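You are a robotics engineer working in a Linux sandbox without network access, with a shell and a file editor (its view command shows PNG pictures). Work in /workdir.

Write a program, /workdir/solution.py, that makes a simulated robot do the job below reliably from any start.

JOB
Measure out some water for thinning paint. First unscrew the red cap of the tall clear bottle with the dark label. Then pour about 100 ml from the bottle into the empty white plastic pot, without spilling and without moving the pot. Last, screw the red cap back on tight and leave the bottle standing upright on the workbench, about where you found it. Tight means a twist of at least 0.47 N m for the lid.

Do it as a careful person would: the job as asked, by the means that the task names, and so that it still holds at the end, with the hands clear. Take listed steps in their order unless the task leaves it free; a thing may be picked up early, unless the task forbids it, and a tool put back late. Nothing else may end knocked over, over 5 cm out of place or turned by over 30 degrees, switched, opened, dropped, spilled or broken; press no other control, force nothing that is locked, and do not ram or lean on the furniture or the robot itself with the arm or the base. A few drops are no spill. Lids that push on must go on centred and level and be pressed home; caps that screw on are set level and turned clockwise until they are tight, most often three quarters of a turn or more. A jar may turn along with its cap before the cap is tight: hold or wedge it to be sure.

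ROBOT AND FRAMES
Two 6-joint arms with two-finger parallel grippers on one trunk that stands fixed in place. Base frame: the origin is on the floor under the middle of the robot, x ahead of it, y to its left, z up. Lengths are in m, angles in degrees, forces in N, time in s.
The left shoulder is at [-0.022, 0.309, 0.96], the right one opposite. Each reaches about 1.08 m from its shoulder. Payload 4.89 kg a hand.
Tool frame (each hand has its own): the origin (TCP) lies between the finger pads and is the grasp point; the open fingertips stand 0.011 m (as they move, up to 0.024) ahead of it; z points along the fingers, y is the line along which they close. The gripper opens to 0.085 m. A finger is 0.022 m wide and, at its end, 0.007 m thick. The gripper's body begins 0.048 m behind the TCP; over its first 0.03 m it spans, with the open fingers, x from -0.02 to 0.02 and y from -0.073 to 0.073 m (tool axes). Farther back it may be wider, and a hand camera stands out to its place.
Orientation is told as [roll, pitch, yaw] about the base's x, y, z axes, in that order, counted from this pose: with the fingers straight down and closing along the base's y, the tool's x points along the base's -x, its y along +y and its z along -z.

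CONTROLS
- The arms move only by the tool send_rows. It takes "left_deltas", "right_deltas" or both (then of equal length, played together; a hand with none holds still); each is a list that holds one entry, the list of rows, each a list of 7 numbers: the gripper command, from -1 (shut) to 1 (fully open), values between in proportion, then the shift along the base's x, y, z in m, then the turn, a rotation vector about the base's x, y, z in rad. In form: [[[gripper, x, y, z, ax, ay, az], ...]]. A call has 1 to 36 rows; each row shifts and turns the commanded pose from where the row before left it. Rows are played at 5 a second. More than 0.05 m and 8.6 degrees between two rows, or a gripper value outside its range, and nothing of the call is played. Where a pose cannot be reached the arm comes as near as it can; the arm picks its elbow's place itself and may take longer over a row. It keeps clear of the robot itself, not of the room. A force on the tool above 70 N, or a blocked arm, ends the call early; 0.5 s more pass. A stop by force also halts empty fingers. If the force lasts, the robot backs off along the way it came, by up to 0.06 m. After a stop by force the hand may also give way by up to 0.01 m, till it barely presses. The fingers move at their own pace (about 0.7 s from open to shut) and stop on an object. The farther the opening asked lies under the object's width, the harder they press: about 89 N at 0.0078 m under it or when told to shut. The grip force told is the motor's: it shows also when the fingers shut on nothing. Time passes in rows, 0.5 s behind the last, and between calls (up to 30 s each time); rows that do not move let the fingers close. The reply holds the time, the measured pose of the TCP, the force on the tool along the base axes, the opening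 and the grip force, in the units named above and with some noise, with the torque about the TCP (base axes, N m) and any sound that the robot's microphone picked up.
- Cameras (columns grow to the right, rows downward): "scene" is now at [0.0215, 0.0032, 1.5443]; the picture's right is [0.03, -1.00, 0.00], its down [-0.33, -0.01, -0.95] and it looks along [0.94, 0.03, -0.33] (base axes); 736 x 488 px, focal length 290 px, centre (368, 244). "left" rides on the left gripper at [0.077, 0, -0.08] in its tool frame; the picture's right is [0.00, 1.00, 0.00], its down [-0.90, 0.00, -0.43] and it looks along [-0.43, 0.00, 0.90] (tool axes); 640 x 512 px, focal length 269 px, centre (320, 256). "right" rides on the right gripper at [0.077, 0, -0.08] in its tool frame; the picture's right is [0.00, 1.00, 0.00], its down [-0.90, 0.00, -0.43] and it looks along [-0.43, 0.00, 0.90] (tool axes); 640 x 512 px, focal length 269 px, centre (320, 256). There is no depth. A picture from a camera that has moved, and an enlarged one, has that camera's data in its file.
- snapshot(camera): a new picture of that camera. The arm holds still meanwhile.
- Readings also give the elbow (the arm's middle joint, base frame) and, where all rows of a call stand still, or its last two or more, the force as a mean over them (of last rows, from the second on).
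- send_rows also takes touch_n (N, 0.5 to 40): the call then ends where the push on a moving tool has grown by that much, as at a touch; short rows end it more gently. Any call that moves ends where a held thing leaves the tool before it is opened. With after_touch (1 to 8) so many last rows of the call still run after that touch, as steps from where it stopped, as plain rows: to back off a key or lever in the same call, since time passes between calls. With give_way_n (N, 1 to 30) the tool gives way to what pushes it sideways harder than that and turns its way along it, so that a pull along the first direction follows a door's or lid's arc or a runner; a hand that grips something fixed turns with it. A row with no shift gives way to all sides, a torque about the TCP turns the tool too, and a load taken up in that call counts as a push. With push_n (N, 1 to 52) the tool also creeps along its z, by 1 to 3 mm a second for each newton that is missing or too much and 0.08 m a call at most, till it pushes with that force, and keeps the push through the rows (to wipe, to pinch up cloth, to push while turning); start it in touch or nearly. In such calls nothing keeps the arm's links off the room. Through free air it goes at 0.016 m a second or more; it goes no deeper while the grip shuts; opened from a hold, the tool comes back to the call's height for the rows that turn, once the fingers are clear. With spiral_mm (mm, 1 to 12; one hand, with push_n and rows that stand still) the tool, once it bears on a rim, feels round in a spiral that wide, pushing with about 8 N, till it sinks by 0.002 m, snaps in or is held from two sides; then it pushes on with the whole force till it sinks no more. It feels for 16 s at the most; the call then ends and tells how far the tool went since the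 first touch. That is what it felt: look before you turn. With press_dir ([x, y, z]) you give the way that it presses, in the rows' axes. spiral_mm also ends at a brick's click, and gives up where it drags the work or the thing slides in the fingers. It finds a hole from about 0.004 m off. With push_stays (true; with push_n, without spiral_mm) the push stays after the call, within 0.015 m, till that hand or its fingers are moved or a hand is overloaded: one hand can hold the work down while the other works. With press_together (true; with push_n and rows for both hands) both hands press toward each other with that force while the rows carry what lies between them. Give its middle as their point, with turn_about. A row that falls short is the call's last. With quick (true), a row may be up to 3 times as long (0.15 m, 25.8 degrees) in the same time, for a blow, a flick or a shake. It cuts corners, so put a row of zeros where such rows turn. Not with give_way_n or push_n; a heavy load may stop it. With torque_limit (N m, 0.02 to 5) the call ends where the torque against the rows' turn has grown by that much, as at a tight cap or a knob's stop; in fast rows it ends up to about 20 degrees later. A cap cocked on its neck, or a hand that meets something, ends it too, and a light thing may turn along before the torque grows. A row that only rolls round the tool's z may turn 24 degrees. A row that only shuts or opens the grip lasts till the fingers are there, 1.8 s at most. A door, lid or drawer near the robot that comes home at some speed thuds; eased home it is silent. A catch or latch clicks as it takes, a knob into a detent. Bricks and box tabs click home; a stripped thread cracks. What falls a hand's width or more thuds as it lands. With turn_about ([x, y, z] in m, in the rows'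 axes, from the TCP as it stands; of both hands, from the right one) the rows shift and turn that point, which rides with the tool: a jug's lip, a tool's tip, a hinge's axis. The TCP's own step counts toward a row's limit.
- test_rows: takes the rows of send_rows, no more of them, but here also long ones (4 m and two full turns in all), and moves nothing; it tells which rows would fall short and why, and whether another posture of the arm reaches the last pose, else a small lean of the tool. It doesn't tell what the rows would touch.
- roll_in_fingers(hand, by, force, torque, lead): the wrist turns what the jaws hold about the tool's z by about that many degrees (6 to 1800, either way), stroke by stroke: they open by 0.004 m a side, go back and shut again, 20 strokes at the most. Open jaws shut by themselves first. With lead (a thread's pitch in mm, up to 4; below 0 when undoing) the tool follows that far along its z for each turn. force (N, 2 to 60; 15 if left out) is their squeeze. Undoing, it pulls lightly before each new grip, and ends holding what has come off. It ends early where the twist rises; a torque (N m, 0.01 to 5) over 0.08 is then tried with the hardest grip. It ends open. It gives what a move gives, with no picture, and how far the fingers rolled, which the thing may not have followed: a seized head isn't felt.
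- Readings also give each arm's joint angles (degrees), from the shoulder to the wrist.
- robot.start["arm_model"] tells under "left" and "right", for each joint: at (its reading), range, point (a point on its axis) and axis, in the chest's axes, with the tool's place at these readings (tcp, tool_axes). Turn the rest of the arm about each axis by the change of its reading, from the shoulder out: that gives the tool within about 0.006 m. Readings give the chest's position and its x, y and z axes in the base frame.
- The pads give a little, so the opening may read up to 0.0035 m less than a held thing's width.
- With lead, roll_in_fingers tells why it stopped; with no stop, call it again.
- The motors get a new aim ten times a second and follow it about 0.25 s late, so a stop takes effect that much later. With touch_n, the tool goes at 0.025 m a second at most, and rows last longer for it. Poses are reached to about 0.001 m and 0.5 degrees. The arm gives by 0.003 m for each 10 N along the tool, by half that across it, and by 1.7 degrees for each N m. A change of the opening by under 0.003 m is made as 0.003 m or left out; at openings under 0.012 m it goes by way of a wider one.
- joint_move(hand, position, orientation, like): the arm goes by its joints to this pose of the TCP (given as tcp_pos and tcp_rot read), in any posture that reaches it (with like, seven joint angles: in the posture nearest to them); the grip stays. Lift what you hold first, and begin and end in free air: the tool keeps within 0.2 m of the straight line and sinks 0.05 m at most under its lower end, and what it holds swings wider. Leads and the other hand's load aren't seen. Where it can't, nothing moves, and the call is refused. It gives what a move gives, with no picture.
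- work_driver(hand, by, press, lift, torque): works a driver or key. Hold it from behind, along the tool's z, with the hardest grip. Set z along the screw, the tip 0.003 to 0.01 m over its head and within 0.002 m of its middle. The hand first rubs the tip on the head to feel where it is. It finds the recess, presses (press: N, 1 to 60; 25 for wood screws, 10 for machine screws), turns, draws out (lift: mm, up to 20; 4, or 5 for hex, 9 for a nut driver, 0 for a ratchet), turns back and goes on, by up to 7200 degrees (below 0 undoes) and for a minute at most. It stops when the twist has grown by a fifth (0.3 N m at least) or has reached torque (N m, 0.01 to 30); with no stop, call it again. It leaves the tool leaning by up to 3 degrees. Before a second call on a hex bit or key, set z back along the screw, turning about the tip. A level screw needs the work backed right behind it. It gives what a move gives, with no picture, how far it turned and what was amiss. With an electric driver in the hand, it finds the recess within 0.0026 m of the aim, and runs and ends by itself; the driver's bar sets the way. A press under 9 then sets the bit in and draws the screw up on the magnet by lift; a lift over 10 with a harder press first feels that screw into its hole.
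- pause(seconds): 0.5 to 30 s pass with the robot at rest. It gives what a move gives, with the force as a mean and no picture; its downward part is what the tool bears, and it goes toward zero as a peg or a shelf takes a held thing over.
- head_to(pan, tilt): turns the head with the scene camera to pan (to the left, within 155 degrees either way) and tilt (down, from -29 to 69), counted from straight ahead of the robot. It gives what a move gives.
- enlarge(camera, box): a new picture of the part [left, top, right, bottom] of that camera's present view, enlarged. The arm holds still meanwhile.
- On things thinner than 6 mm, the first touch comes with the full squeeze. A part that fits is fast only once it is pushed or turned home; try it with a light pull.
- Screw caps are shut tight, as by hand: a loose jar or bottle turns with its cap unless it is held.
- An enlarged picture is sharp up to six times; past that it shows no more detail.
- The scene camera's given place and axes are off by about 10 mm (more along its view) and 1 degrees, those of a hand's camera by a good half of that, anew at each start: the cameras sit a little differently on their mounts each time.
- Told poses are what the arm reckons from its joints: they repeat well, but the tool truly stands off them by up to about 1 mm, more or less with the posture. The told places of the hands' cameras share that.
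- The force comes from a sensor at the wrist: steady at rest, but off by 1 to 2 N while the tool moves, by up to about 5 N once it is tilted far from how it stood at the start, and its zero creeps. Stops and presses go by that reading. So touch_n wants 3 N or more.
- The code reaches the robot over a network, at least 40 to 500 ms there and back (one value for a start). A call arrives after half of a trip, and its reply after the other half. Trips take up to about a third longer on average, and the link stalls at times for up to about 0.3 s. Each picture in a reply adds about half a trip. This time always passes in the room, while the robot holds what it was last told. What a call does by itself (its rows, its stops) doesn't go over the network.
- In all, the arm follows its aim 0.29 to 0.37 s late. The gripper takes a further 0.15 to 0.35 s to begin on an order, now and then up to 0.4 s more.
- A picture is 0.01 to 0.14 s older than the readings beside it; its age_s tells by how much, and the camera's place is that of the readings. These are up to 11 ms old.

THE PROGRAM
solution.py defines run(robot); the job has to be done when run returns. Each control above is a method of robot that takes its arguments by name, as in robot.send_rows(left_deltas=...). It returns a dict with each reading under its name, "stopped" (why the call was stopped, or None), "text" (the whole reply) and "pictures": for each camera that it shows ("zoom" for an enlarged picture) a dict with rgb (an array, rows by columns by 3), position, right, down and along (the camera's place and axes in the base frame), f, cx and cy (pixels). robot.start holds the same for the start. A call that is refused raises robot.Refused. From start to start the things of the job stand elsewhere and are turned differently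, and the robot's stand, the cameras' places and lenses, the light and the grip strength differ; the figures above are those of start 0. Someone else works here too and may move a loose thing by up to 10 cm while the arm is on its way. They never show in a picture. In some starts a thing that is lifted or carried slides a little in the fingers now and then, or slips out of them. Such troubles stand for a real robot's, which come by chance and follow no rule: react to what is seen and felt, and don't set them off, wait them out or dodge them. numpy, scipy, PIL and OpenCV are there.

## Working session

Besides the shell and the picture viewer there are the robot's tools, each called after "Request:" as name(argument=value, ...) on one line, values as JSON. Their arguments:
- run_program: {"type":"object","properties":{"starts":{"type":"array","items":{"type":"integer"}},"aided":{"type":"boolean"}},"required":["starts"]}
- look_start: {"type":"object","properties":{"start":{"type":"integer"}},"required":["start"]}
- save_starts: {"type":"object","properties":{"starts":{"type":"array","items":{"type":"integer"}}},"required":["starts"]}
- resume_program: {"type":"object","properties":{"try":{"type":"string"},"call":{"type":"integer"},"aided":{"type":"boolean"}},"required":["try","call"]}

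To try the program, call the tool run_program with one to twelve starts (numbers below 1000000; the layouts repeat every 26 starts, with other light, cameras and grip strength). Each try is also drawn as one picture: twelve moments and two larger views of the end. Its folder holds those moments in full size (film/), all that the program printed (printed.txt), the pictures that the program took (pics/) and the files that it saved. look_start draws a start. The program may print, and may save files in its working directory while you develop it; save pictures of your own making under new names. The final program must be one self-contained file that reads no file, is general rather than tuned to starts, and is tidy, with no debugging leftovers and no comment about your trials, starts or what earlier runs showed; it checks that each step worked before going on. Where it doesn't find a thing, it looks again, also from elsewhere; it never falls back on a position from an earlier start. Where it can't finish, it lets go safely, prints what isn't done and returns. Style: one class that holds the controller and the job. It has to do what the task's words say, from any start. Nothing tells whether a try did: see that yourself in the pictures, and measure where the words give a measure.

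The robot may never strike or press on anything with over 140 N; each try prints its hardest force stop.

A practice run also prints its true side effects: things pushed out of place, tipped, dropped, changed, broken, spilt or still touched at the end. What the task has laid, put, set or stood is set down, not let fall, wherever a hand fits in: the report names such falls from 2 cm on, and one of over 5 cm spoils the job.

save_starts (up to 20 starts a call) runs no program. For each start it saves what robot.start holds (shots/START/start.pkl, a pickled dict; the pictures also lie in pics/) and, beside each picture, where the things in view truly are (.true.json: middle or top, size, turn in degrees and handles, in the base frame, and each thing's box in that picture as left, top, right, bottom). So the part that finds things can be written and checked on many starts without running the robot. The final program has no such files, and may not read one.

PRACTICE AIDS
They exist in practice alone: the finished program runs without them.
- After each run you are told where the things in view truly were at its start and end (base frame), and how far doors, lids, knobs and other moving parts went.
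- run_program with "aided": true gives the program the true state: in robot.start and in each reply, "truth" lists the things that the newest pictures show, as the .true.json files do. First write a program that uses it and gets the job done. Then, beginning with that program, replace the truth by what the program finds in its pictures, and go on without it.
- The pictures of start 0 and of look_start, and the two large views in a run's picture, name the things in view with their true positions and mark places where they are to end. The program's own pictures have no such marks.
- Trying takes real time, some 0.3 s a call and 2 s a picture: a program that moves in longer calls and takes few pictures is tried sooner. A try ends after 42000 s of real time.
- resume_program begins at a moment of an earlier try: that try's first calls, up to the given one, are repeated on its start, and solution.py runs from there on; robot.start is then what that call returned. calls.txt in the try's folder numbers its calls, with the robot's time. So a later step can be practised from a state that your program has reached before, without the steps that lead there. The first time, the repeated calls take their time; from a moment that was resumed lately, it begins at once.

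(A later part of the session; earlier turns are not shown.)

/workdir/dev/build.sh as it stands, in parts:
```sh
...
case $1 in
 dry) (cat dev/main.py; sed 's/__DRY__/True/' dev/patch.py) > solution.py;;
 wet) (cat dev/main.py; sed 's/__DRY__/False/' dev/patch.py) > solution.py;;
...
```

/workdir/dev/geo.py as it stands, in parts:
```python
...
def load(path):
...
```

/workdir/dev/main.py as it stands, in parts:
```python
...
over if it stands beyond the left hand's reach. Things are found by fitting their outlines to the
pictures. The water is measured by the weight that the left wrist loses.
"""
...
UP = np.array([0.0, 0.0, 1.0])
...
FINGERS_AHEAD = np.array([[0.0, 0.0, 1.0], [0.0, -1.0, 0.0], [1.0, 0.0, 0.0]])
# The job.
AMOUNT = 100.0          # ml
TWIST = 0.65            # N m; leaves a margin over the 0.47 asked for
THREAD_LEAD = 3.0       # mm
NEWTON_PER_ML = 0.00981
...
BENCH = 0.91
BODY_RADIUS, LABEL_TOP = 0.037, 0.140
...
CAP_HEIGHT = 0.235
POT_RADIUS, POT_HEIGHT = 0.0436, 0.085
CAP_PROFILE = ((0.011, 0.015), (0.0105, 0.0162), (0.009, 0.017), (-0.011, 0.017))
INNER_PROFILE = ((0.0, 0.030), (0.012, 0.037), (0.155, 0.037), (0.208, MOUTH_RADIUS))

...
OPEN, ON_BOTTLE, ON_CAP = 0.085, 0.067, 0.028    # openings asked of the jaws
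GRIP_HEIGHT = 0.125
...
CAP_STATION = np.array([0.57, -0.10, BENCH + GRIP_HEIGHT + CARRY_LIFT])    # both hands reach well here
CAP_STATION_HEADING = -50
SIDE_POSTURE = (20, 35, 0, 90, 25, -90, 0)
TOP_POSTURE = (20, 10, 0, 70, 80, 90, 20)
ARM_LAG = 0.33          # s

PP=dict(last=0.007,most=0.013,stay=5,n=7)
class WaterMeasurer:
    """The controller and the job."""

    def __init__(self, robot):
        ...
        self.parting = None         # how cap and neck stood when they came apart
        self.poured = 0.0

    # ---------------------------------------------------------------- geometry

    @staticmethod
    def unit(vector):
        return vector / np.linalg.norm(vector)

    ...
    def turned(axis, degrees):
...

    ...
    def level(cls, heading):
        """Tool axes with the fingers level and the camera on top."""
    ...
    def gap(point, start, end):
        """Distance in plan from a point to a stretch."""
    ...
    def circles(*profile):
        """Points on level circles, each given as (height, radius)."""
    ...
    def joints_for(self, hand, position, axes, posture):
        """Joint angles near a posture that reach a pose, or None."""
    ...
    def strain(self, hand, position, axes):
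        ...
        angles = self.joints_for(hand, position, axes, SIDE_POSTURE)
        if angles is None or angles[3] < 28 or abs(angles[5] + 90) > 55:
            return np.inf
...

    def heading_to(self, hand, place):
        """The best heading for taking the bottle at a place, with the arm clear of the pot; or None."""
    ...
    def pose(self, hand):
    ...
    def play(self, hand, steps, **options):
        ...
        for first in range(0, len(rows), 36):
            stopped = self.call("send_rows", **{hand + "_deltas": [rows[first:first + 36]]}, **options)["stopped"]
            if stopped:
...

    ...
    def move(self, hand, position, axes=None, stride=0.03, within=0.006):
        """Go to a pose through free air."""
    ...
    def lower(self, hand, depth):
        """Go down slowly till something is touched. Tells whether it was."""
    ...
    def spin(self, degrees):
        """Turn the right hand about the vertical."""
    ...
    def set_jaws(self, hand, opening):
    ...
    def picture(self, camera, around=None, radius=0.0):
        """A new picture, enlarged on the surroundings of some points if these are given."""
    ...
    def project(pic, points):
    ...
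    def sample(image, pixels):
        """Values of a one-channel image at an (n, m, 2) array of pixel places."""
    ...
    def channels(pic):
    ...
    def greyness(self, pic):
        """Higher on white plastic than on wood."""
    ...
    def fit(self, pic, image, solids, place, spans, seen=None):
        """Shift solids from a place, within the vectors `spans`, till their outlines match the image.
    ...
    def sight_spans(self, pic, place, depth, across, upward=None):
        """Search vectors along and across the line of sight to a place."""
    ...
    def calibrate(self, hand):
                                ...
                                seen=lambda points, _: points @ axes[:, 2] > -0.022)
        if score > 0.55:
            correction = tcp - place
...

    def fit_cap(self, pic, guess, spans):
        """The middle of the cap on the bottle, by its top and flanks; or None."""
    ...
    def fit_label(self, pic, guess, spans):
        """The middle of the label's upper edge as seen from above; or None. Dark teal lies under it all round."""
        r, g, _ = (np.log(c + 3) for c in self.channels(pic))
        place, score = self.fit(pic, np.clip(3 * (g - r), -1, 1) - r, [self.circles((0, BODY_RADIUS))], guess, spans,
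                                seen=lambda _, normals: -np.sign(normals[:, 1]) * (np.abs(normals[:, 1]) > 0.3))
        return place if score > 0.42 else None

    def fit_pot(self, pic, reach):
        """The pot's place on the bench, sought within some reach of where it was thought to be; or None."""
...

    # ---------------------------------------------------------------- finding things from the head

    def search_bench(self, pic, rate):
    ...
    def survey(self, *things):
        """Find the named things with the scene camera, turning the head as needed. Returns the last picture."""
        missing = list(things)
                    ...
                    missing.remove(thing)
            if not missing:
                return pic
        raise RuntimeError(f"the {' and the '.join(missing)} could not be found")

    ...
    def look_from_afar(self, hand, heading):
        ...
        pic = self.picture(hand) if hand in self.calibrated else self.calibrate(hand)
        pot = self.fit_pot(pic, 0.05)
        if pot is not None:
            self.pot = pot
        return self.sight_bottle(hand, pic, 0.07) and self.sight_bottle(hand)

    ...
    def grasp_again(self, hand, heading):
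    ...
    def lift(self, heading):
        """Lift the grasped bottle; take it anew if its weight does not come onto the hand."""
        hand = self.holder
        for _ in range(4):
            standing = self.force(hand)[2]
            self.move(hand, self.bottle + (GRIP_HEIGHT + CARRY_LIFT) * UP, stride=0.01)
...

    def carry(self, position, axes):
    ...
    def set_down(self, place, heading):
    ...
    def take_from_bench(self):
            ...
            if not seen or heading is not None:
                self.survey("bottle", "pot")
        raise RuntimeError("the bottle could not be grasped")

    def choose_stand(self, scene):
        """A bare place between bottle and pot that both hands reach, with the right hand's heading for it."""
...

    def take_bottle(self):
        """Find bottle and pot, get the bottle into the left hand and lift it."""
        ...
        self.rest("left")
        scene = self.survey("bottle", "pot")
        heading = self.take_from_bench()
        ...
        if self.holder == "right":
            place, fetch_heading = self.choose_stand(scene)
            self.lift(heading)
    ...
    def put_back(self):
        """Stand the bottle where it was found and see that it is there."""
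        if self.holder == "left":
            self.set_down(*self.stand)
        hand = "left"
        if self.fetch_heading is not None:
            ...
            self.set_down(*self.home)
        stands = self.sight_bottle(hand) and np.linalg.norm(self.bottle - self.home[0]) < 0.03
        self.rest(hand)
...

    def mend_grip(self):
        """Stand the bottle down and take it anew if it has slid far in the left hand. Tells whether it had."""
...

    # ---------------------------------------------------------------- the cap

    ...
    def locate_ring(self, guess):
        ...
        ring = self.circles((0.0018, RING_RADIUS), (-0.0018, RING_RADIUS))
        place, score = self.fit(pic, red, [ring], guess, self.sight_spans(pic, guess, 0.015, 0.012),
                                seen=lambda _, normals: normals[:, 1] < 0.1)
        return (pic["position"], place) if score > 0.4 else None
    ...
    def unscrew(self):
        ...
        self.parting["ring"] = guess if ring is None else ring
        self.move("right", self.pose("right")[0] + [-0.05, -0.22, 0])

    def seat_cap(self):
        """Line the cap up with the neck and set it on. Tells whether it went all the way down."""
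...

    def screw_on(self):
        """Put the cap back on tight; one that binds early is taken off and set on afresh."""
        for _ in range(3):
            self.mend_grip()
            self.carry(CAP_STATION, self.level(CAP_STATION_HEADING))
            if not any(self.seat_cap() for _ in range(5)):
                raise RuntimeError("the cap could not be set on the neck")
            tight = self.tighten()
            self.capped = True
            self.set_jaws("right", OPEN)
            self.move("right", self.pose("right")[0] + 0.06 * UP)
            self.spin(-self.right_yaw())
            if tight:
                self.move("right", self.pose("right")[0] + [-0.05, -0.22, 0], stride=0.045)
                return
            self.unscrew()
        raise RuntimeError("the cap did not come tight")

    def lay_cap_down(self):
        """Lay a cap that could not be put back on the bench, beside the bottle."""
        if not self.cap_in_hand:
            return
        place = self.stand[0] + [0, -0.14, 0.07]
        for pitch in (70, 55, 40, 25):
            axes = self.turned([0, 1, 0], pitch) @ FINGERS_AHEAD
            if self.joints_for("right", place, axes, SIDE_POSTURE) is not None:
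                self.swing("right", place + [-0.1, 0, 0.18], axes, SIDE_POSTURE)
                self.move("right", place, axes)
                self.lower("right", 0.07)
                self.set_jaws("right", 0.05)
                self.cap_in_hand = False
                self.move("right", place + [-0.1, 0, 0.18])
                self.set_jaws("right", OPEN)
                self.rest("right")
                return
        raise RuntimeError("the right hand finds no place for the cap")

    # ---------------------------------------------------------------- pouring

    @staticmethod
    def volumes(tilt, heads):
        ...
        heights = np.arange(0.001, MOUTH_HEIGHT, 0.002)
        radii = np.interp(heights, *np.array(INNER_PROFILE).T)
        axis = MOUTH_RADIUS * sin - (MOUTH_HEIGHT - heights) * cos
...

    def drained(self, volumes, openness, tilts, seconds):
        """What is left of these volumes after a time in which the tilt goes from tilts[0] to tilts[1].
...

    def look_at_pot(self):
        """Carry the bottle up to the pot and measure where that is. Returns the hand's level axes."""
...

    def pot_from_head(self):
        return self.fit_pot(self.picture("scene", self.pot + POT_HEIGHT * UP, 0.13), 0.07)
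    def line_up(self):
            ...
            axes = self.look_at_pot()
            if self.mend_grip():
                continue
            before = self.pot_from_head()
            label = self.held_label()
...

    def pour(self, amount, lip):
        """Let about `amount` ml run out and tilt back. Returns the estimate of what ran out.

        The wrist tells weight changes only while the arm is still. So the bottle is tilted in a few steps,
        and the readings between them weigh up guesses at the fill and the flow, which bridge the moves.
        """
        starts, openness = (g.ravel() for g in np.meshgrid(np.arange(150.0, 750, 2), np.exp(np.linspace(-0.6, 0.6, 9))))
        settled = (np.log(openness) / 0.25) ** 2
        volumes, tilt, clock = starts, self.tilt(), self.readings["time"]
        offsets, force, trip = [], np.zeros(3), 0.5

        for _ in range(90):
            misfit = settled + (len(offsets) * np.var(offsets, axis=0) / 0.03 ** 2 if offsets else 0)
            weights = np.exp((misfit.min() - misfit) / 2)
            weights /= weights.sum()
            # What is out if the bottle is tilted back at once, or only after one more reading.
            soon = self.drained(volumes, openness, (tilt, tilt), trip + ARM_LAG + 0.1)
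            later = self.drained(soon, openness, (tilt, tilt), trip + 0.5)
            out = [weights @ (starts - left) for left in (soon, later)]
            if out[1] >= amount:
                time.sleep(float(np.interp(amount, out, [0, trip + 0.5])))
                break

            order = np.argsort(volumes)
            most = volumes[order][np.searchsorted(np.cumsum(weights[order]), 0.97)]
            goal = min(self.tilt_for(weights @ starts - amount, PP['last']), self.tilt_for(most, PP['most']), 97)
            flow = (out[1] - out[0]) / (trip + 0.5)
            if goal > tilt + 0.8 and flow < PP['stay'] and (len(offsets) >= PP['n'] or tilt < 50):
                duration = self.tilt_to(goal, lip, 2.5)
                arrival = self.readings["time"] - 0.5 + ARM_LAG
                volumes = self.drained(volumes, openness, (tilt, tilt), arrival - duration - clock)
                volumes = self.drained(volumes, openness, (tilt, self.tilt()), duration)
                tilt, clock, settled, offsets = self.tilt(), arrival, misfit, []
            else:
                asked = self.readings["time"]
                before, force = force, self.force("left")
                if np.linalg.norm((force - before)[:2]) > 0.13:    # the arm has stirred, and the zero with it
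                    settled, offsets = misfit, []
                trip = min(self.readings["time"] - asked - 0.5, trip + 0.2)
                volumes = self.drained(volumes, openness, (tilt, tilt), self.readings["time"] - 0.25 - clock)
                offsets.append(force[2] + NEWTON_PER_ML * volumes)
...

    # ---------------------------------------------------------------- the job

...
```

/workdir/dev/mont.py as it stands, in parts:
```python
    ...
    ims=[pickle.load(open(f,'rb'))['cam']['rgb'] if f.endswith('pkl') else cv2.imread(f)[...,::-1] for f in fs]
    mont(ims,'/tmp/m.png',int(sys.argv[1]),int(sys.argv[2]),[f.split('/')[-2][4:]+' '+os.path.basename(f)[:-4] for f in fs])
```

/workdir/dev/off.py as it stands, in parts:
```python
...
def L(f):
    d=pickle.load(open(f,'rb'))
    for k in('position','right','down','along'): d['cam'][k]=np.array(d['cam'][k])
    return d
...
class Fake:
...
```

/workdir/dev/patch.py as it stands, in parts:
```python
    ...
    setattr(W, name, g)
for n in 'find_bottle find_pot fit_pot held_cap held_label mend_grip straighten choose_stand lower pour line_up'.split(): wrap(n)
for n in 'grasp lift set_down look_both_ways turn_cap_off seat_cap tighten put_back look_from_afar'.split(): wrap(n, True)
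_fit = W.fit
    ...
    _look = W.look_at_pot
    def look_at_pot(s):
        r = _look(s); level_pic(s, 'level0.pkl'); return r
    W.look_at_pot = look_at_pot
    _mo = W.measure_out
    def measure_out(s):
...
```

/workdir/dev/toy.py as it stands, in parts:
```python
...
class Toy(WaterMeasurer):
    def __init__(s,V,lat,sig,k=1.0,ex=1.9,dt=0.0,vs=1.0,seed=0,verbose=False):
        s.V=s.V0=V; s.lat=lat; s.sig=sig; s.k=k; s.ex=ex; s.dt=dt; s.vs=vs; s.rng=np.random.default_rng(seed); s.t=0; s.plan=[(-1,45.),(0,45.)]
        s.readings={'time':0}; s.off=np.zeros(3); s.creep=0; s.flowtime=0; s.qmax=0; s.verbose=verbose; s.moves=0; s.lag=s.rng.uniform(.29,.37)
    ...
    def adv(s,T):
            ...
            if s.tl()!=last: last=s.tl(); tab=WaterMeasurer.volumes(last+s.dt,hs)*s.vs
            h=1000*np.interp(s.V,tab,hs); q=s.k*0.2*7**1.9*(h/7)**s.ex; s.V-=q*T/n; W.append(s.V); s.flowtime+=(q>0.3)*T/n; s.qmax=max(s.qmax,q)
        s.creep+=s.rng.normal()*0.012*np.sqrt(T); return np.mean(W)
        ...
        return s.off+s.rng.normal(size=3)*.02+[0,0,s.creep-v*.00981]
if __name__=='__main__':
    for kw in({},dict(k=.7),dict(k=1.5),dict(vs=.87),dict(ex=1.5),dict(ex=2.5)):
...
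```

```bash
cd /workdir; cat > dev/lev.py <<'EOF'
exec(open('/workdir/dev/off.py').read())
w=WaterMeasurer(Fake())
def unwrap(pic,c,rad,zs,half=50):
    away=w.unit((c-pic['position'])*[1,1,0]); a=np.radians(np.arange(-half,half+.1,1.0))
    d=np.cos(a)[:,None]*away+np.sin(a)[:,None]*np.cross(away,UP)
    P=c+d[None]*np.reshape(rad,(-1,1,1))+zs[:,None,None]*UP
    return np.dstack([w.sample(ch,w.project(pic,P)) for ch in cv2.split(np.asarray(pic['rgb'],np.float32))])
def ticks(im,zs,step=0.005):
    im=cv2.resize(np.clip(im,0,255).astype(np.uint8),None,fx=1.5,fy=1); im=np.pad(im,((0,0),(28,2),(0,0)))
    for i,z in enumerate(zs):
        if abs(z/step-round(z/step))<1e-6: cv2.line(im,(22,i),(30,i),(255,255,0)); cv2.putText(im,f'{z*1000:.0f}',(0,i+3),0,.3,(255,255,0))
    return im
def rimfit(d):
    pic=d['cam']; c,sc=w.fit(pic,w.greyness(pic),[w.circles((POT_HEIGHT,POT_RADIUS))],d['pot'],0.012*np.eye(3)); return c
if __name__=='__main__':
    rows=[[],[],[]]
    for D in sys.argv[1:]:
        for k in(0,1):
            d=pickle.load(open(f'{D}/level{k}.pkl','rb')); zs=np.arange(150,74.9,-.25)/1000
            im=unwrap(d['cam'],d['label']-LABEL_TOP*UP,0.0365,zs,35); rows[k].append(ticks(im*255/np.percentile(im[60:],97),zs))
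        zs=np.arange(75,-0.1,-.25)/1000
        if os.path.exists(f'{D}/after_hand.pkl'):
            d=pickle.load(open(f'{D}/after_hand.pkl','rb')); im=unwrap(d['cam'],rimfit(d),0.031+zs/0.085*0.010,zs,35); rows[2].append(ticks((im-im.min())*255/np.ptp(im),zs))
        else: rows[2].append(rows[0][-1]*0)
    cv2.imwrite('/tmp/m.png',np.hstack([np.hstack(x) for x in zip(*rows)][:3])[...,::-1] if len(rows[0])<4 else np.vstack([np.hstack(r) for r in rows])[...,::-1])
EOF
python3 dev/lev.py runs/011_start{2,3,5,12,13}
```

```text
(no output)
```

View /tmp/m.png

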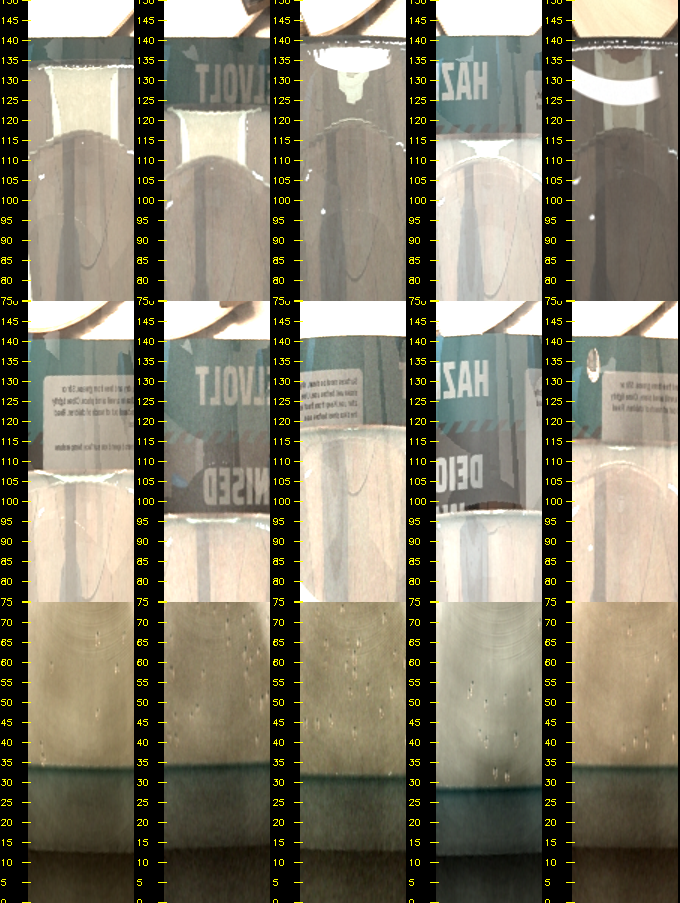

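```bash
cd /workdir; ls runs/011_start{13,3,5,12}/film | tr '\n' ' '; python3 - <<'EOF'
import cv2,pickle,numpy as np
a=cv2.imread('runs/011_start2/film/07_146s.png'); print(a.shape)
a=cv2.resize(a[190:290,250:390],None,fx=5,fy=5,interpolation=cv2.INTER_CUBIC)
ims=[a]
for s in(3,5):
    d=pickle.load(open(f'runs/011_start{s}/after_hand.pkl','rb')); r=d['cam']['rgb'][...,::-1]; ims.append(cv2.resize(r,(int(r.shape[1]*500/r.shape[0]),500)))
cv2.imwrite('/tmp/m.png',np.hstack(ims))
EOF
```

```text
runs/011_start12/film: 00_0s.png 01_14s.png 02_25s.png 03_47s.png 04_67s.png 05_118s.png 06_133s.png 07_156s.png 08_183s.png 09_225s.png 10_251s.png 11_285s.png  runs/011_start13/film: 00_0s.png 01_12s.png 02_23s.png 03_39s.png 04_52s.png 05_70s.png 06_111s.png 07_135s.png 08_151s.png 09_208s.png 10_235s.png 11_269s.png  runs/011_start3/film: 00_0s.png 01_13s.png 02_32s.png 03_50s.png 04_70s.png 05_91s.png 06_144s.png 07_170s.png 08_200s.png 09_248s.png 10_296s.png 11_344s.png  runs/011_start5/film: 00_0s.png 01_7s.png 02_23s.png 03_37s.png 04_76s.png 05_91s.png 06_110s.png 07_124s.png 08_140s.png 09_158s.png 10_186s.png 11_205s.png (400, 640, 3)
```

View /tmp/m.png

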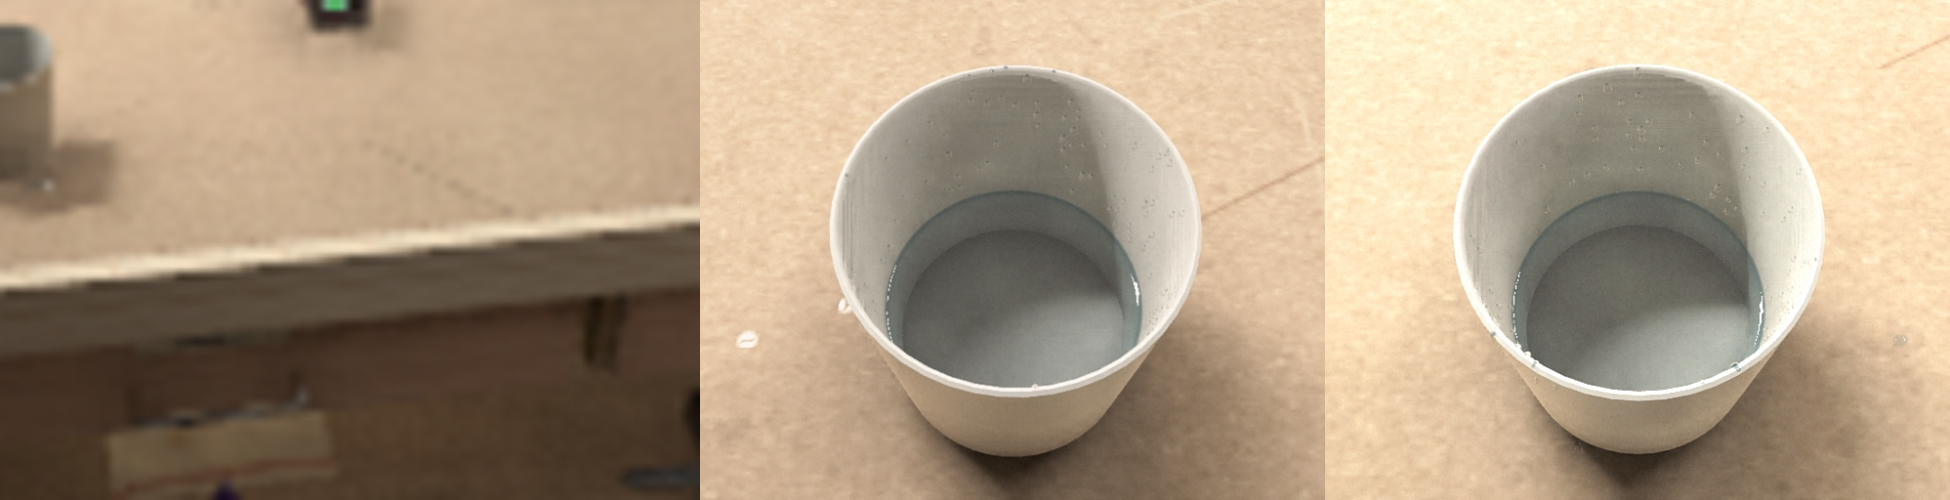

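```bash
cd /workdir; cat > /tmp/c1.py <<'EOF'
import sys; sys.argv=['x']; __name__='m'
exec(open('/workdir/dev/lev.py').read())
from scipy.optimize import minimize
np.set_printoptions(precision=2)
for s in(2,3,5,12,13):
    d=pickle.load(open(f'runs/011_start{s}/after_hand.pkl','rb')); pic=d['cam']
    tr=[t for t in d['truth'] if t['name']=='mixing pot'][0]
    if s==2: print(tr)
    P=np.r_[tr['centre'][:2],BENCH]
    # rim: radius free, at true distance along sight
    c=rimfit(d)
    r,g,b=(np.log(x+8) for x in w.channels(pic)); img=cv2.GaussianBlur(10*(b-r)-2*r,(0,0),1)
    away=w.unit((c-pic['position'])*[1,1,0]); a=np.radians(np.arange(-85,85.1,2)); dd=np.cos(a)[:,None]*away+np.sin(a)[:,None]*np.cross(away,UP)
    best=max(((w.sample(img,w.project(pic,(c+dd*(rr-.0003)+(z-.0004)*UP)[None]))-w.sample(img,w.project(pic,(c+dd*(rr+.0003)+(z+.0004)*UP)[None]))).clip(-1,1).mean(),z,rr) for z in np.arange(.022,.045,.00025) for rr in np.arange(.031,.04,.0001))
    print(s,'rim err',(c-P)*1000,'line',np.array(best)*[1,1000,1000])
EOF
python3 /tmp/c1.py
cat > /tmp/c2.py <<'EOF'
exec(open('/workdir/dev/off.py').read())
import json
from PIL import Image
def load(D,n,w):
    j=json.load(open(f'{D}/pics/{n}.json')); j0=json.load(open(f'{D}/pics/000_left.json'))
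    return j,j0
j,j0=load('runs/011_start5','112_left',None); print(j)
im=np.array(Image.open('runs/011_start5/pics/112_left.png').convert('RGB')); print(im[436:500:4,330].T)
EOF
python3 /tmp/c2.py
```

```text
{'name': 'mixing pot', 'centre': [0.85, 0.1, 0.953], 'size': [0.088, 0.086, 0.085], 'yaw': -90.0, 'tilt': 0, 'foot_top_z': [0.91, 0.995]}
2 rim err [-0.77  0.44  0.09] line [ 0.99 32.25 36.2 ]
3 rim err [ 0.54 -0.29  1.25] line [ 0.93 32.   36.4 ]
5 rim err [0.47 0.4  1.81] line [ 0.99 29.75 35.9 ]
12 rim err [0.34 0.58 1.58] line [ 0.94 26.5  35.8 ]
13 rim err [ 0.88 -1.33  2.87] line [ 0.98 32.   36.1 ]
{'position': [0.5175, -0.0379, 1.1526], 'right': [-0.7673, -0.6413, 0.001], 'down': [-0.2734, 0.3257, -0.9051], 'along': [0.58, -0.6948, -0.4253], 'f': 269.1, 'cx': 320.0, 'cy': 256.0, 'age_s': 0.108}
[[58 68 67 64 61 64 61 61 53 78 82 85 84 40 46 49]
 [52 64 60 59 51 54 55 56 47 67 68 79 78 30 38 36]
 [47 55 53 52 46 47 49 49 41 56 58 70 71 22 28 27]]
```

```bash
cd /workdir; cat > dev/flow.py <<'EOF'
import sys,re,numpy as np
sys.path.insert(0,'/workdir/dev')
from main import *
from scipy.optimize import least_squares
np.set_printoptions(precision=2,suppress=True,linewidth=200)
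def parse(D):
    ev=[]
    for l in open(D+'/log.txt'):
        p=l.replace('[',' ').replace(']',' ').replace(',',' ').split()
        if p[1]=='pour' and p[2] in('pause','send_rows'): ev.append((float(p[0]),p[2],float(p[3]),float(p[6]) if p[2]=='pause' else 0))
    return ev
HS=np.linspace(0,.03,31); TL=np.arange(60,100,.25); TAB=np.array([WaterMeasurer.volumes(t,HS) for t in TL])
def sim(ev,V0,dt,k,ex,vs):
    plan=[(0,45.)]; 
    for t,c,a,f in ev:
        if c=='send_rows':
            d=a-plan[-1][1]; T=.2*np.ceil(abs(d)/(2.5 if d>0 else 5)-0.03); plan+=[(t-.5-T+.33,plan[-1][1]),(t-.5+.33,a)]
    ts=np.arange(ev[0][0]-1,ev[-1][0]+1,.04); tl=np.interp(ts,*zip(*plan))+dt; V=[V0]
    for a in tl:
        x=np.clip((a-60)/.25,0,len(TL)-1.01); i=int(x); tab=(TAB[i]*(i+1-x)+TAB[i+1]*(x-i))*vs
        V.append(V[-1]-.04*k*8*(np.interp(V[-1],tab,HS)/.007)**ex)
    V=np.array(V[1:]); res=[]; seg=[]
    for t,c,a,f in ev+[(0,'send_rows',0,0)]:
        if c=='pause': seg.append(f/.00981+np.interp(t-.25,ts,V))
        else:
            if len(seg)>1: res+=list(np.array(seg)-np.mean(seg))
            seg=[]
    return np.array(res),V0-V[-1]
if __name__=='__main__':
    runs={2:(133.5,26,32.25),3:(122.5,25.5,32),5:(140,22,29.75),12:(116.5,19,26.5),13:(138.5,23.5,32)}
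    E={s:parse(f'runs/011_start{s}') for s in runs}
    for usepot in(0,1):
        def f(x,show=False):
            r=[]
            for i,(s,(l,dl,pz)) in enumerate(runs.items()):
                res,out=sim(E[s],4.25*(l-4)+x[4+i],x[0],x[1],x[2],1.0); pot=np.pi*(33.2+(pz-2.5)*.05)**2*(pz-2.5)/1000
                r+=list(res/2.5)+[x[4+i]/7]+([(out-pot*x[3])/2.5] if usepot else [])
                if show: print(s,'model',round(out,1),'pot',round(pot,1),'bottle',round(dl*4.25,1),'rms',res.std().round(1))
            return np.r_[r,(x[3]-1)/.2,(x[2]-1.9)/.5]
        o=least_squares(f,np.r_[1.,1,1.9,1,np.zeros(5)],diff_step=None,x_scale=np.r_[1,1,1,.1,[10]*5]); print(o.x,np.sqrt(np.diag(np.linalg.inv(o.jac.T@o.jac)))[:4],o.cost*2,len(o.fun)); f(o.x,True)
EOF
python3 dev/flow.py
```

```text
[ 0.24  3.3   1.67  1.   -3.74 -3.12  5.4  -2.23  3.51] [0.36 0.82 0.4  0.2 ] 42.92469348231675 71
2 model 118.4 pot 112.5 bottle 110.5 rms 2.0
3 model 124.7 pot 111.4 bottle 108.4 rms 2.4
5 model 109.2 pot 102.3 bottle 93.5 rms 1.7
12 model 112.9 pot 89.2 bottle 80.8 rms 2.1
13 model 111.7 pot 111.4 bottle 99.9 rms 1.5
[  0.54   2.86   1.96   1.11  -0.18  -5.66   7.74 -14.37  12.93] [0.34 0.92 0.35 0.08] 56.598745990003486 76
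2 model 123.4 pot 112.5 bottle 110.5 rms 2.2
3 model 123.8 pot 111.4 bottle 108.4 rms 2.3
5 model 113.0 pot 102.3 bottle 93.5 rms 1.7
12 model 102.8 pot 89.2 bottle 80.8 rms 2.3
13 model 121.9 pot 111.4 bottle 99.9 rms 1.4
```

```bash
cd /workdir; head -9 runs/011_start6/log.txt | cut -c1-120; cat > /tmp/c3.py <<'EOF'
exec(open('/workdir/dev/off.py').read())
import json
from PIL import Image
w=WaterMeasurer(Fake()); w.pot=np.array([.975,.06,.91])
for x in(.9,.925,.95,.975):
    print(x,[(round(y,2),w.heading_to('left',np.array([x,y,.91])),w.heading_to('right',np.array([x,y,.91]))) for y in(-.08,-.1,-.12,-.14,-.16,-.2)])
for x,y,h in((.925,-.12,-20),(.95,-.12,-20),(.975,-.12,-20),(.975,-.12,-30),(.95,-.16,-25)): print(x,y,h,w.joints_for('left',np.array([x,y,1.035]),w.level(h),SIDE_POSTURE))
import glob
for s in range(16):
    f=glob.glob(f'shots/{s}/pics/*scene*.true.json')
    if f:
        t=json.load(open(f[0])); t=t if isinstance(t,list) else t.get('things',t)
        d={x['name']:x for x in t}
        print(s,[np.round(np.array(d[k].get('centre',d[k].get('middle')))[:2]*1000).astype(int).tolist() if k in d else None for k in('deionised water bottle','mixing pot')],end='; ')
EOF
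python3 /tmp/c3.py
```

```text
   6.0 find_bottle (pic) -> [ 924. -411.  910.] 
   6.0 find_pot (pic) -> [980.  48. 910.] 
  12.5    fit calibrate [ 683.3 -388.9 1091.9] moved [-2.4  0.7 -3.3] 0.93
  12.5    fit fit_pot [973.4  45.1 910. ] moved [-6.6 -2.9  0. ] 0.41
  12.5 fit_pot (pic,0.050) -> None 
  12.5    fit fit_cap [ 930.8 -400.3 1142. ] moved [ 6.8 10.7 -3. ] 0.93
  12.5    fit fit_cap [ 916.  -399.5 1143.3] moved [-14.8   0.9  -1.7] 0.9
  12.5 look_from_afar (right,-5) -> True B[915, -397, 1031]t0y-91 P[975, 60, 953]t0y-123 L[915, -397, 1145]t0y-91
  15.2    fit fit_cap [ 915.9 -398.  1144. ] moved [-0.   1.5 -1. ] 0.81
0.9 [(-0.08, -25, 10), (-0.1, -25, 10), (-0.12, -25, 10), (-0.14, -25, 10), (-0.16, -30, 5), (-0.2, None, 5)]
0.925 [(-0.08, -20, 10), (-0.1, -25, 10), (-0.12, -25, 10), (-0.14, None, 10), (-0.16, None, 5), (-0.2, None, 5)]
0.95 [(-0.08, -20, 10), (-0.1, None, 10), (-0.12, None, 10), (-0.14, None, 10), (-0.16, None, 5), (-0.2, None, 5)]
0.975 [(-0.08, None, 15), (-0.1, None, 10), (-0.12, None, 10), (-0.14, None, 10), (-0.16, None, 5), (-0.2, None, 5)]
0.925 -0.12 -20 [ 25.8  63.8   0.   28.1   1.9 -95.8  -0. ]
0.95 -0.12 -20 [ 25.   72.    0.   11.6  -6.4 -95.   -0. ]
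0.975 -0.12 -20 None
0.975 -0.12 -30 None
0.95 -0.16 -25 None
0 [[937, -409], [867, 143]]; 1 [[933, -53], [933, 186]]; 2 [[830, -250], [850, 100]]; 3 [[862, -536], [844, 33]]; 4 [[986, 28], [932, 177]]; 5 [[886, -140], [884, 211]]; 6 [[915, -397], [975, 60]]; 7 [[832, -236], [843, 223]]; 8 [[788, -365], [831, 268]]; 9 [[743, -192], [808, 11]]; 10 [[953, 64], [832, 221]]; 11 [[894, -80], [930, 243]]; 12 [[1040, -262], [896, 164]]; 13 [[788, -359], [753, 169]]; 14 [[826, -67], [801, 170]]; 15 [[891, -56], [905, 174]]; 
```

```bash
cd /workdir; python3 - <<'EOF'
s=open('dev/main.py').read()
def rep(a,b):
    global s
    assert s.count(a)==1,(s.count(a),a)
    s=s.replace(a,b)
def cut(start,end,new=''):
    global s
    i=s.index(start); j=s.index(end,i); s=s[:i]+new+s[j:]
cut('PP=dict','class WaterMeasurer')
rep('''pictures. The water is measured by the weight that the left wrist loses.''','''pictures. The pour is steered by the weight that the left wrist loses, stops a little short, and is
topped up according to the waterline seen in the pot.''')
rep('AMOUNT = 100.0          # ml\n','AMOUNT = 100.0          # ml\nFIRST_POUR = 82.0       # ml; water can be added but not taken back\n')
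rep('INNER_PROFILE = (','POT_INSIDE = ((0.0025, 0.0332), (POT_HEIGHT, 0.0415))\nBOTTLE_INSIDE = (')
rep('np.array(INNER_PROFILE)','np.array(BOTTLE_INSIDE)')
rep('CAP_PROFILE = ((','# Round profiles, as (height, radius).\nCAP_PROFILE = ((')
rep('angles[3] < 28','angles[3] < 20')
rep('''        self.poured = 0.0
''','''        self.poured = 0.0
        # Guesses at the ml in the bottle and at how freely they run, and how badly each fits the readings.
        grid = np.meshgrid(np.arange(150.0, 700, 2), np.exp(np.linspace(-0.6, 0.6, 9)))
        self.contents, self.openness = (values.ravel() for values in grid)
        self.misfit = (np.log(self.openness) / 0.25) ** 2
''')
rep('''np.clip(3 * (g - r), -1, 1) - r,''','''np.clip(g - r, -0.3, 0.3) - 2 * r,''')
rep("or None. Dark teal lies under it all round.","or None. It is darker below all round.")
rep('score > 0.42','score > 0.5')
rep('''    # ---------------------------------------------------------------- finding things from the head
''','''    def fit_water(self, pic):
        """The ml in the pot, by the bluish waterline on its far wall; or None."""
        heights = np.arange(POT_INSIDE[0][0], 0.07, 0.00025)
        radii = np.interp(heights, *np.array(POT_INSIDE).T)
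        away = self.unit((self.pot - pic["position"]) * [1, 1, 0])
        arc = np.array([self.turned(UP, angle) @ away for angle in range(-35, 36)])
        wall = self.pot + radii[:, None, None] * arc + heights[:, None, None] * UP
        blue = self.sample(self.greyness(pic), self.project(pic, wall))
        steps = np.tanh(blue[:-6] - blue[6:]).mean(1)
        if steps.max() < 0.4:
            return None
        return float(1e6 * 0.00025 * np.pi * np.sum(radii[:steps.argmax() + 3] ** 2))

    # ---------------------------------------------------------------- finding things from the head
''')
rep("turning the head as needed. Returns the last picture.","turning the head as needed.")
rep("            if not missing:\n                return pic","            if not missing:\n                return")
cut('    def choose_stand','    def take_bottle','''    def choose_stand(self):
        """A bare place between bottle and pot that both hands reach, with the right hand's heading for it."""
        cap = self.bottle + CAP_HEIGHT * UP
        pic = self.picture("scene", np.array([cap, self.pot]), 0.17)
        seen = self.fit_cap(pic, cap, 0.045 * np.array([pic["right"], pic["down"]]))
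        if seen is not None:
            pic["position"] = pic["position"] + cap - seen    # the hand knows better where the cap is
        self.update_pot(pic, 0.12)
        shoulder = self.chest + self.arms["left"]["point"][0]

        def cost(place):
            ahead, aside, _ = np.abs(place - self.pot)
            return 10 * max(0, np.linalg.norm((place - shoulder)[:2]) - 0.96) + 5 * max(0, 0.21 - aside) + 4 * ahead

        places = np.array([self.pot + [ahead, -aside, 0]
                           for ahead in (-0.045, -0.02, 0.0, 0.03) for aside in np.arange(0.14, 0.27, 0.02)])
        for place in sorted(self.clear_places(pic, places), key=cost):
            heading = self.heading_to("right", place)
            if heading is not None and self.heading_to("left", place + [0.005, -0.005, 0]) is not None:
                return place, heading
        raise RuntimeError("there is no free place that both hands reach")

''')
rep('scene = self.survey("bottle", "pot")','self.survey("bottle", "pot")')
rep('self.choose_stand(scene)','self.choose_stand()')
rep('''        pot = self.fit_pot(pic, 0.05)
        if pot is not None:
            self.pot = pot
''','''        self.update_pot(pic, 0.05)
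''')
rep('''    def fit_water(self''','''    def update_pot(self, pic, reach):
        """Correct the pot's place by a picture. Returns by how much; infinite if the pot is not seen."""
        place = self.fit_pot(pic, reach)
        if place is None:
            return np.inf
        shift, self.pot = np.linalg.norm(place - self.pot), place
        return shift

    def fit_water(self''')
cut('    def mend_grip','    # ---------------------------------------------------------------- the cap','''    def has_slid(self):
        """Whether the bottle has slid far in the left hand."""
        rise, _, ahead = self.held_label() - [LABEL_TOP - GRIP_HEIGHT, 0, 0]
        return rise < -0.015 or abs(ahead) > 0.009

    def return_to_stand(self):
        """Stand the bottle where the left hand took it, keeping clear of a pot that has been moved near."""
        place, heading = self.stand
        room = np.linalg.norm(place - self.pot)
        if room < 0.125:
            place = self.pot + (place - self.pot) * 0.125 / room
        if self.gap(self.pot, place - 0.45 * self.level(heading)[:, 2], place) < 0.12:
            other = self.heading_to("left", place)
            heading = heading if other is None else other
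        self.stand = (place, heading)
        self.set_down(place, heading)

    def take_anew(self):
        """Get a fresh grip on the bottle by way of the bench."""
        self.return_to_stand()
        self.grasp_again("left", self.stand[1])
        self.lift(self.stand[1])

''')
rep('''        if self.holder == "left":
            self.set_down(*self.stand)
''','''        if self.holder == "left":
            self.return_to_stand()
''')
rep('self.home[0]) < 0.03','self.home[0]) < 0.05')
rep('''        self.move("right", self.pose("right")[0] + [-0.05, -0.22, 0])

    def seat_cap''','''        self.stand_aside()

    def stand_aside(self):
        self.move("right", np.r_[CAP_STATION[:2] + [-0.05, -0.22], self.pose("right")[0][2]])

    def seat_cap''')
rep('self.sight_spans(pic, guess, 0.015, 0.012),\n                                seen=lambda _, normals: normals[:, 1] < 0.1)','self.sight_spans(pic, guess, 0.015, 0.015),\n                                seen=lambda _, normals: normals[:, 1] < 0.1)')
cut('    def screw_on','    # ---------------------------------------------------------------- pouring','''    def screw_on(self):
        """Put the cap back on tight; one that binds early is taken off and set on afresh."""
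        for attempt in range(4):
            if attempt or self.has_slid():
                self.take_anew()
            self.carry(CAP_STATION, self.level(CAP_STATION_HEADING))
            if not any(self.seat_cap() for _ in range(4)):
                self.stand_aside()
                continue
            tight = self.tighten()
            self.capped = True
            self.set_jaws("right", OPEN)
            self.move("right", self.pose("right")[0] + 0.06 * UP)
            self.spin(-self.right_yaw())
            if tight:
                self.stand_aside()
                return
            self.unscrew()
        raise RuntimeError("the cap did not go on tight")

    def lay_cap_down(self):
        """Lay a cap that could not be put back on the bench, beside the bottle."""
        if not self.cap_in_hand:
            return
        place = self.stand[0] + [-0.02, -0.14, 0.07]
        self.spin(180 - self.right_yaw())
        for pitch in (85, 70, 55, 40):
            axes = self.turned([0, 1, 0], pitch) @ FINGERS_AHEAD
            if self.joints_for("right", place + [0.02, 0, 0], axes, self.readings["right_joint angles"]) is not None:
                self.move("right", place + [-0.16, 0, 0.1], axes)
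                self.move("right", place)
                self.lower("right", 0.07)
                self.set_jaws("right", 0.05)
                self.cap_in_hand = False
                self.move("right", place)
                self.move("right", place + [-0.16, 0, 0.1])
                self.set_jaws("right", OPEN)
                return
        raise RuntimeError("the right hand finds no place for the cap")

''')
cut('    def drained','    @staticmethod\n    def pour_height','''    def drained(self, contents, tilts, seconds):
        """What is left of the guessed contents after a time in which the tilt goes from tilts[0] to tilts[1].

        The lip is taken as a round weir.
        """
        heads = np.linspace(0, 0.03, 31)
        count = max(int(np.ceil(seconds / 0.05)), 1)
        for i in range(count):
            if i == 0 or tilts[0] != tilts[1]:
                table = self.volumes(tilts[0] + (tilts[1] - tilts[0]) * (i + 0.5) / count, heads)
            flow = 0.65 * self.openness * (1000 * np.interp(contents, table, heads)) ** 1.8
            contents = contents - flow * max(seconds, 0) / count
        return contents

''')
cut('    def look_at_pot','    def pot_from_head','''    def face_pot(self):
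        """Carry the bottle to where the left camera sees the pot beside it. Returns the hand's level axes."""
        axes = self.level(self.pour_heading())
        self.carry(self.pot + 0.185 * UP - 0.14 * axes[:, 2] - 0.18 * axes[:, 1], axes)
        return axes

    def look_at_pot(self):
        """Measure where the pot is. Returns the hand's level axes."""
        for _ in range(5):
            axes = self.face_pot()
            shift = self.update_pot(self.picture("left", self.pot + POT_HEIGHT * UP, 0.11), 0.05)
            if shift < 0.015:
                return axes
            if np.isinf(shift):
                self.survey("pot")
        raise RuntimeError("the pot is not seen from the hand")

    def look_into_pot(self):
        """Lean the left hand so that its camera looks down into the pot. Returns the ml seen there, or None."""
        level = self.level(self.pour_heading())
        for roll, pitch in ((35, 25), (42, 18)):
            axes = self.turned(level[:, 1], -pitch) @ self.turned(level[:, 2], roll) @ level
            middle = self.pot + 0.06 * UP
            self.move("left", middle - axes @ [0.026, 0.168, 0.13], axes, stride=0.02)
            pic = self.picture("left", middle, 0.085)
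            water = self.fit_water(pic) if self.update_pot(pic, 0.02) < 0.02 else None
            if water is not None:
                return water
        return None

''')
rep('''            if self.mend_grip():
                continue
''','''            if self.has_slid():
                self.take_anew()
                continue
''')
rep('''        for _ in range(4):
            axes = self.look_at_pot()''','''        for _ in range(6):
            axes = self.look_at_pot()''')
cut('    def pour(self','    # ---------------------------------------------------------------- the job','''    def pour(self, amount, lip):
        """Let about `amount` ml run out and tilt back. Returns the estimate of what ran out.

        The wrist tells weight changes only while the arm is still. So the bottle is tilted in a few steps,
        and the readings between them rate the guesses at fill and flow, which bridge the moves.
        """
        at_first, tilt, clock = self.contents, self.tilt(), self.readings["time"]
        earlier_misfit, zeros, force, trip = self.misfit, [], np.zeros(3), 0.5

        def run_on(until, to_tilt):
            nonlocal tilt, clock
            self.contents = self.drained(self.contents, (tilt, to_tilt), until - clock)
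            tilt, clock = to_tilt, max(clock, until)

        def step_to(goal, stride):
            duration = self.tilt_to(goal, lip, stride)
            arrival = self.readings["time"] - 0.5 + ARM_LAG
            run_on(arrival - duration, tilt)
            run_on(arrival, self.tilt())

        for _ in range(150):
            weights = np.exp((self.misfit.min() - self.misfit) / 2)
            weights /= weights.sum()
            # What is out if the bottle is tilted back at once, or only after one more reading.
            soon = self.drained(self.contents, (tilt, tilt), self.readings["time"] - clock + trip + ARM_LAG + 0.1)
            later = self.drained(soon, (tilt, tilt), trip + 0.5)
            out = [weights @ (at_first - left) for left in (soon, later)]
            if out[1] >= amount:
                time.sleep(float(np.interp(amount, out, [0, trip + 0.5])))
                break

            order = np.argsort(self.contents)
            fullest = self.contents[order][np.searchsorted(np.cumsum(weights[order]), 0.97)]
            goal = min(self.tilt_for(weights @ at_first - amount, 0.002 + 2.5e-5 * amount),
                       self.tilt_for(fullest, GENTLE_HEAD), 97)
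            trickling = (out[1] - out[0]) / (trip + 0.5) < 4
            if goal > tilt + 0.5 and trickling and (len(zeros) >= 6 or tilt < 50):
                step_to(goal, 2.5)
                earlier_misfit, zeros = self.misfit, []
                continue

            asked, before, force = self.readings["time"], force, self.force("left")
            trip = min(self.readings["time"] - asked - 0.5, trip + 0.2)
            if np.linalg.norm((force - before)[:2]) > 0.13:    # the arm has stirred, and the sensor's zero with it
                earlier_misfit, zeros = self.misfit, []
            run_on(self.readings["time"] - 0.25, tilt)
            zeros.append(force[2] + NEWTON_PER_ML * self.contents)
            self.misfit = earlier_misfit + len(zeros) * np.var(zeros, axis=0) / 0.03 ** 2

        step_to(tilt - 15, 5)
        return float(weights @ (at_first - self.contents))

    def measure_out(self):
        """Pour a little short, see what the pot holds, and top it up."""
        for goal in (FIRST_POUR, AMOUNT, AMOUNT, AMOUNT):
            lip = self.line_up()
            try:
                self.poured += self.pour(goal - self.poured, lip)
                self.force("left", 1.0)    # the last drops fall into the pot
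                self.tilt_to(35, lip, 5)
                water = self.look_into_pot()
            finally:
                self.face_pot()
            if water is None:
                print("the waterline is not seen in the pot; going by the weight")
            else:
                self.poured = water
            if self.poured > AMOUNT - 6:
                break
        if abs(self.poured - AMOUNT) > 12:
            raise RuntimeError(f"the pot got {self.poured:.0f} ml")

''')
rep('ARM_LAG = 0.33 ','GENTLE_HEAD = 0.0065    # of water over the lip; more than that splashes\nARM_LAG = 0.33 ')
open('dev/main.py','w').write(s)

p=open('dev/patch.py').read()
p=p.replace("held_label mend_grip","held_label has_slid fit_water look_into_pot").replace("'grasp lift","'take_anew grasp lift")
p=p.replace("if DRY:\n","""_cp = W.clear_places
def clear_places(s, pic, places):
    r = _cp(s, pic, places); log(s, 'clear', len(r), 'of', len(places)); return r
W.clear_places = clear_places
_fw = W.fit_water
def fit_water(s, pic):
    pickle.dump(dict(cam=pic, pot=s.pot), open(f'water{s.readings["time"]:.0f}.pkl', 'wb')); return _fw(s, pic)
W.fit_water = fit_water
if DRY:
""")
p=p.replace("""    def look_at_pot(s):
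        r = _look(s); level_pic(s, 'level0.pkl'); return r""","""    def look_at_pot(s):
        r = _look(s)
        if s.poured == 0: level_pic(s, 'level0.pkl')
        return r""")
open('dev/patch.py','w').write(p)
t=open('dev/toy.py').read()
t=t.replace("s.V=s.V0=V;","super().__init__(type('R',(),{'start':{'arm_model':0,'chest position':0}})); s.V=s.V0=V;").replace("q=s.k*0.2*7**1.9*(h/7)**s.ex","q=s.k*0.65*7**1.8*(h/7)**s.ex").replace("ex=1.9","ex=1.8")
t=t[:t.index("if __name__")]+'''if __name__=='__main__':
    for kw in({},dict(k=.7),dict(k=1.4),dict(vs=.93),dict(ex=1.5),dict(ex=2.2)):
        R=[]; rng=np.random.default_rng(0)
        for i in range(16):
            t=Toy(rng.uniform(420,610),rng.uniform(.04,.5),.3,seed=i,**kw); first=None
            for n,goal in enumerate((82,100,100,100)):
                t.pour(goal-t.poured,.118); t.adv(1); t.tilt_to(45,0,5); t.adv(3); t.readings={'time':t.t}; t.dt=rng.normal()*.12
                t.poured=t.V0-t.V+rng.normal()*1.5; first=first or t.V0-t.V
                if t.poured>94: break
            R.append((first,t.V0-t.V,n+1,t.flowtime,t.qmax,t.moves,t.t))
        R=np.array(R); print(kw,'mean',R.mean(0).round(1),'sd',R[:,:2].std(0).round(1),'range',R[:,1].min().round(),R[:,1].max().round(),'qmax',R[:,4].max().round())
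'''
open('dev/toy.py','w').write(t)
EOF
OMP_NUM_THREADS=1 python3 dev/toy.py; python3 /tmp/b3.py 2>&1 | tail -1
cat > /tmp/c4.py <<'EOF'
exec(open('/workdir/dev/off.py').read())
w=WaterMeasurer(Fake())
for s in(2,3,5,12,13):
    d=pickle.load(open(f'runs/011_start{s}/after_hand.pkl','rb')); w.pot=d['pot']; w.update_pot(d['cam'],.02); print(round(w.fit_water(d['cam']),1),end=' ')
for p in([.975,.06],[.75,.17],[.83,.27],[.81,.01],[.93,.24]):
    w.pot=np.r_[p,.91]; level=w.level(w.pour_heading())
    for roll,pitch in((35,25),(42,18)):
        axes=w.turned(level[:,1],-pitch)@w.turned(level[:,2],roll)@level; t=w.pot+.06*UP-axes@[0.026,0.168,0.13]
        print(p,(t-w.pot)*1000,axes[:,2]*100,w.joints_for('left',t,axes,SIDE_POSTURE))
EOF
python3 /tmp/c4.py
```

```text
{} mean [ 78.8 100.8   2.   18.1  14.2   9.6  52.1] sd [9.2 2.6] range 97.0 107.0 qmax 17.0
{'k': 0.7} mean [ 78.2 100.8   2.   19.5  11.6   9.9  53.5] sd [10.   2.5] range 96.0 106.0 qmax 14.0
{'k': 1.4} mean [80.8 98.2  1.9 16.  17.8  9.1 47.6] sd [8.5 2.1] range 95.0 102.0 qmax 24.0
{'vs': 0.93} mean [78.  99.1  2.  18.  14.5  9.2 49. ] sd [5.8 2.6] range 96.0 105.0 qmax 20.0
{'ex': 1.5} mean [ 79.  100.9   2.   17.6  13.4   9.6  51.5] sd [9.4 2.4] range 97.0 106.0 qmax 17.0
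{'ex': 2.2} mean [79.4 99.4  1.9 17.8 14.3  9.2 48.6] sd [9.  2.3] range 96.0 106.0 qmax 17.0
AttributeError: 'WaterMeasurer' object has no attribute 'sc'
110.4 114.6 101.3 90.2 109.4 [0.975, 0.06] [-86.1 152.5 183. ] [ 90.6   0.  -42.3] [  6.8  41.3   0.   47.8 -26.1 -96.2 -32.1]
[0.975, 0.06] [-94.9 142.2 188.7] [ 95.1   0.  -30.9] [  8.   36.9   0.   57.8 -13.5 -97.6 -39.5]
[0.75, 0.17] [-86.1 152.5 183. ] [ 90.6   0.  -42.3] [ -5.5   4.9   0.   99.5 -10.7 -85.  -37.3]
[0.75, 0.17] [-94.9 142.2 188.7] [ 95.1   0.  -30.9] [ -4.2   1.7   0.  105.5  -0.8 -86.  -43.3]
[0.83, 0.27] [-86.1 152.5 183. ] [ 90.6   0.  -42.3] [-17.   14.5   0.   88.3 -13.2 -74.6 -42.4]
[0.83, 0.27] [-94.9 142.2 188.7] [ 95.1   0.  -30.9] [-16.5  10.9   0.   95.3  -2.5 -74.3 -47.2]
[0.81, 0.01] [-86.1 152.5 183. ] [ 90.6   0.  -42.3] [  15.    21.2    0.    79.2  -15.4 -103.5  -28.5]
[0.81, 0.01] [-94.9 142.2 188.7] [ 95.1   0.  -30.9] [  16.8   18.6    0.    85.3   -4.8 -105.9  -36.7]
[0.93, 0.24] [-86.1 152.5 183. ] [ 90.6   0.  -42.3] [-10.9  28.5   0.   68.5 -18.4 -80.1 -39.7]
[0.93, 0.24] [-94.9 142.2 188.7] [ 95.1   0.  -30.9] [-10.2  24.6   0.   76.9  -6.8 -80.3 -45.2]
```

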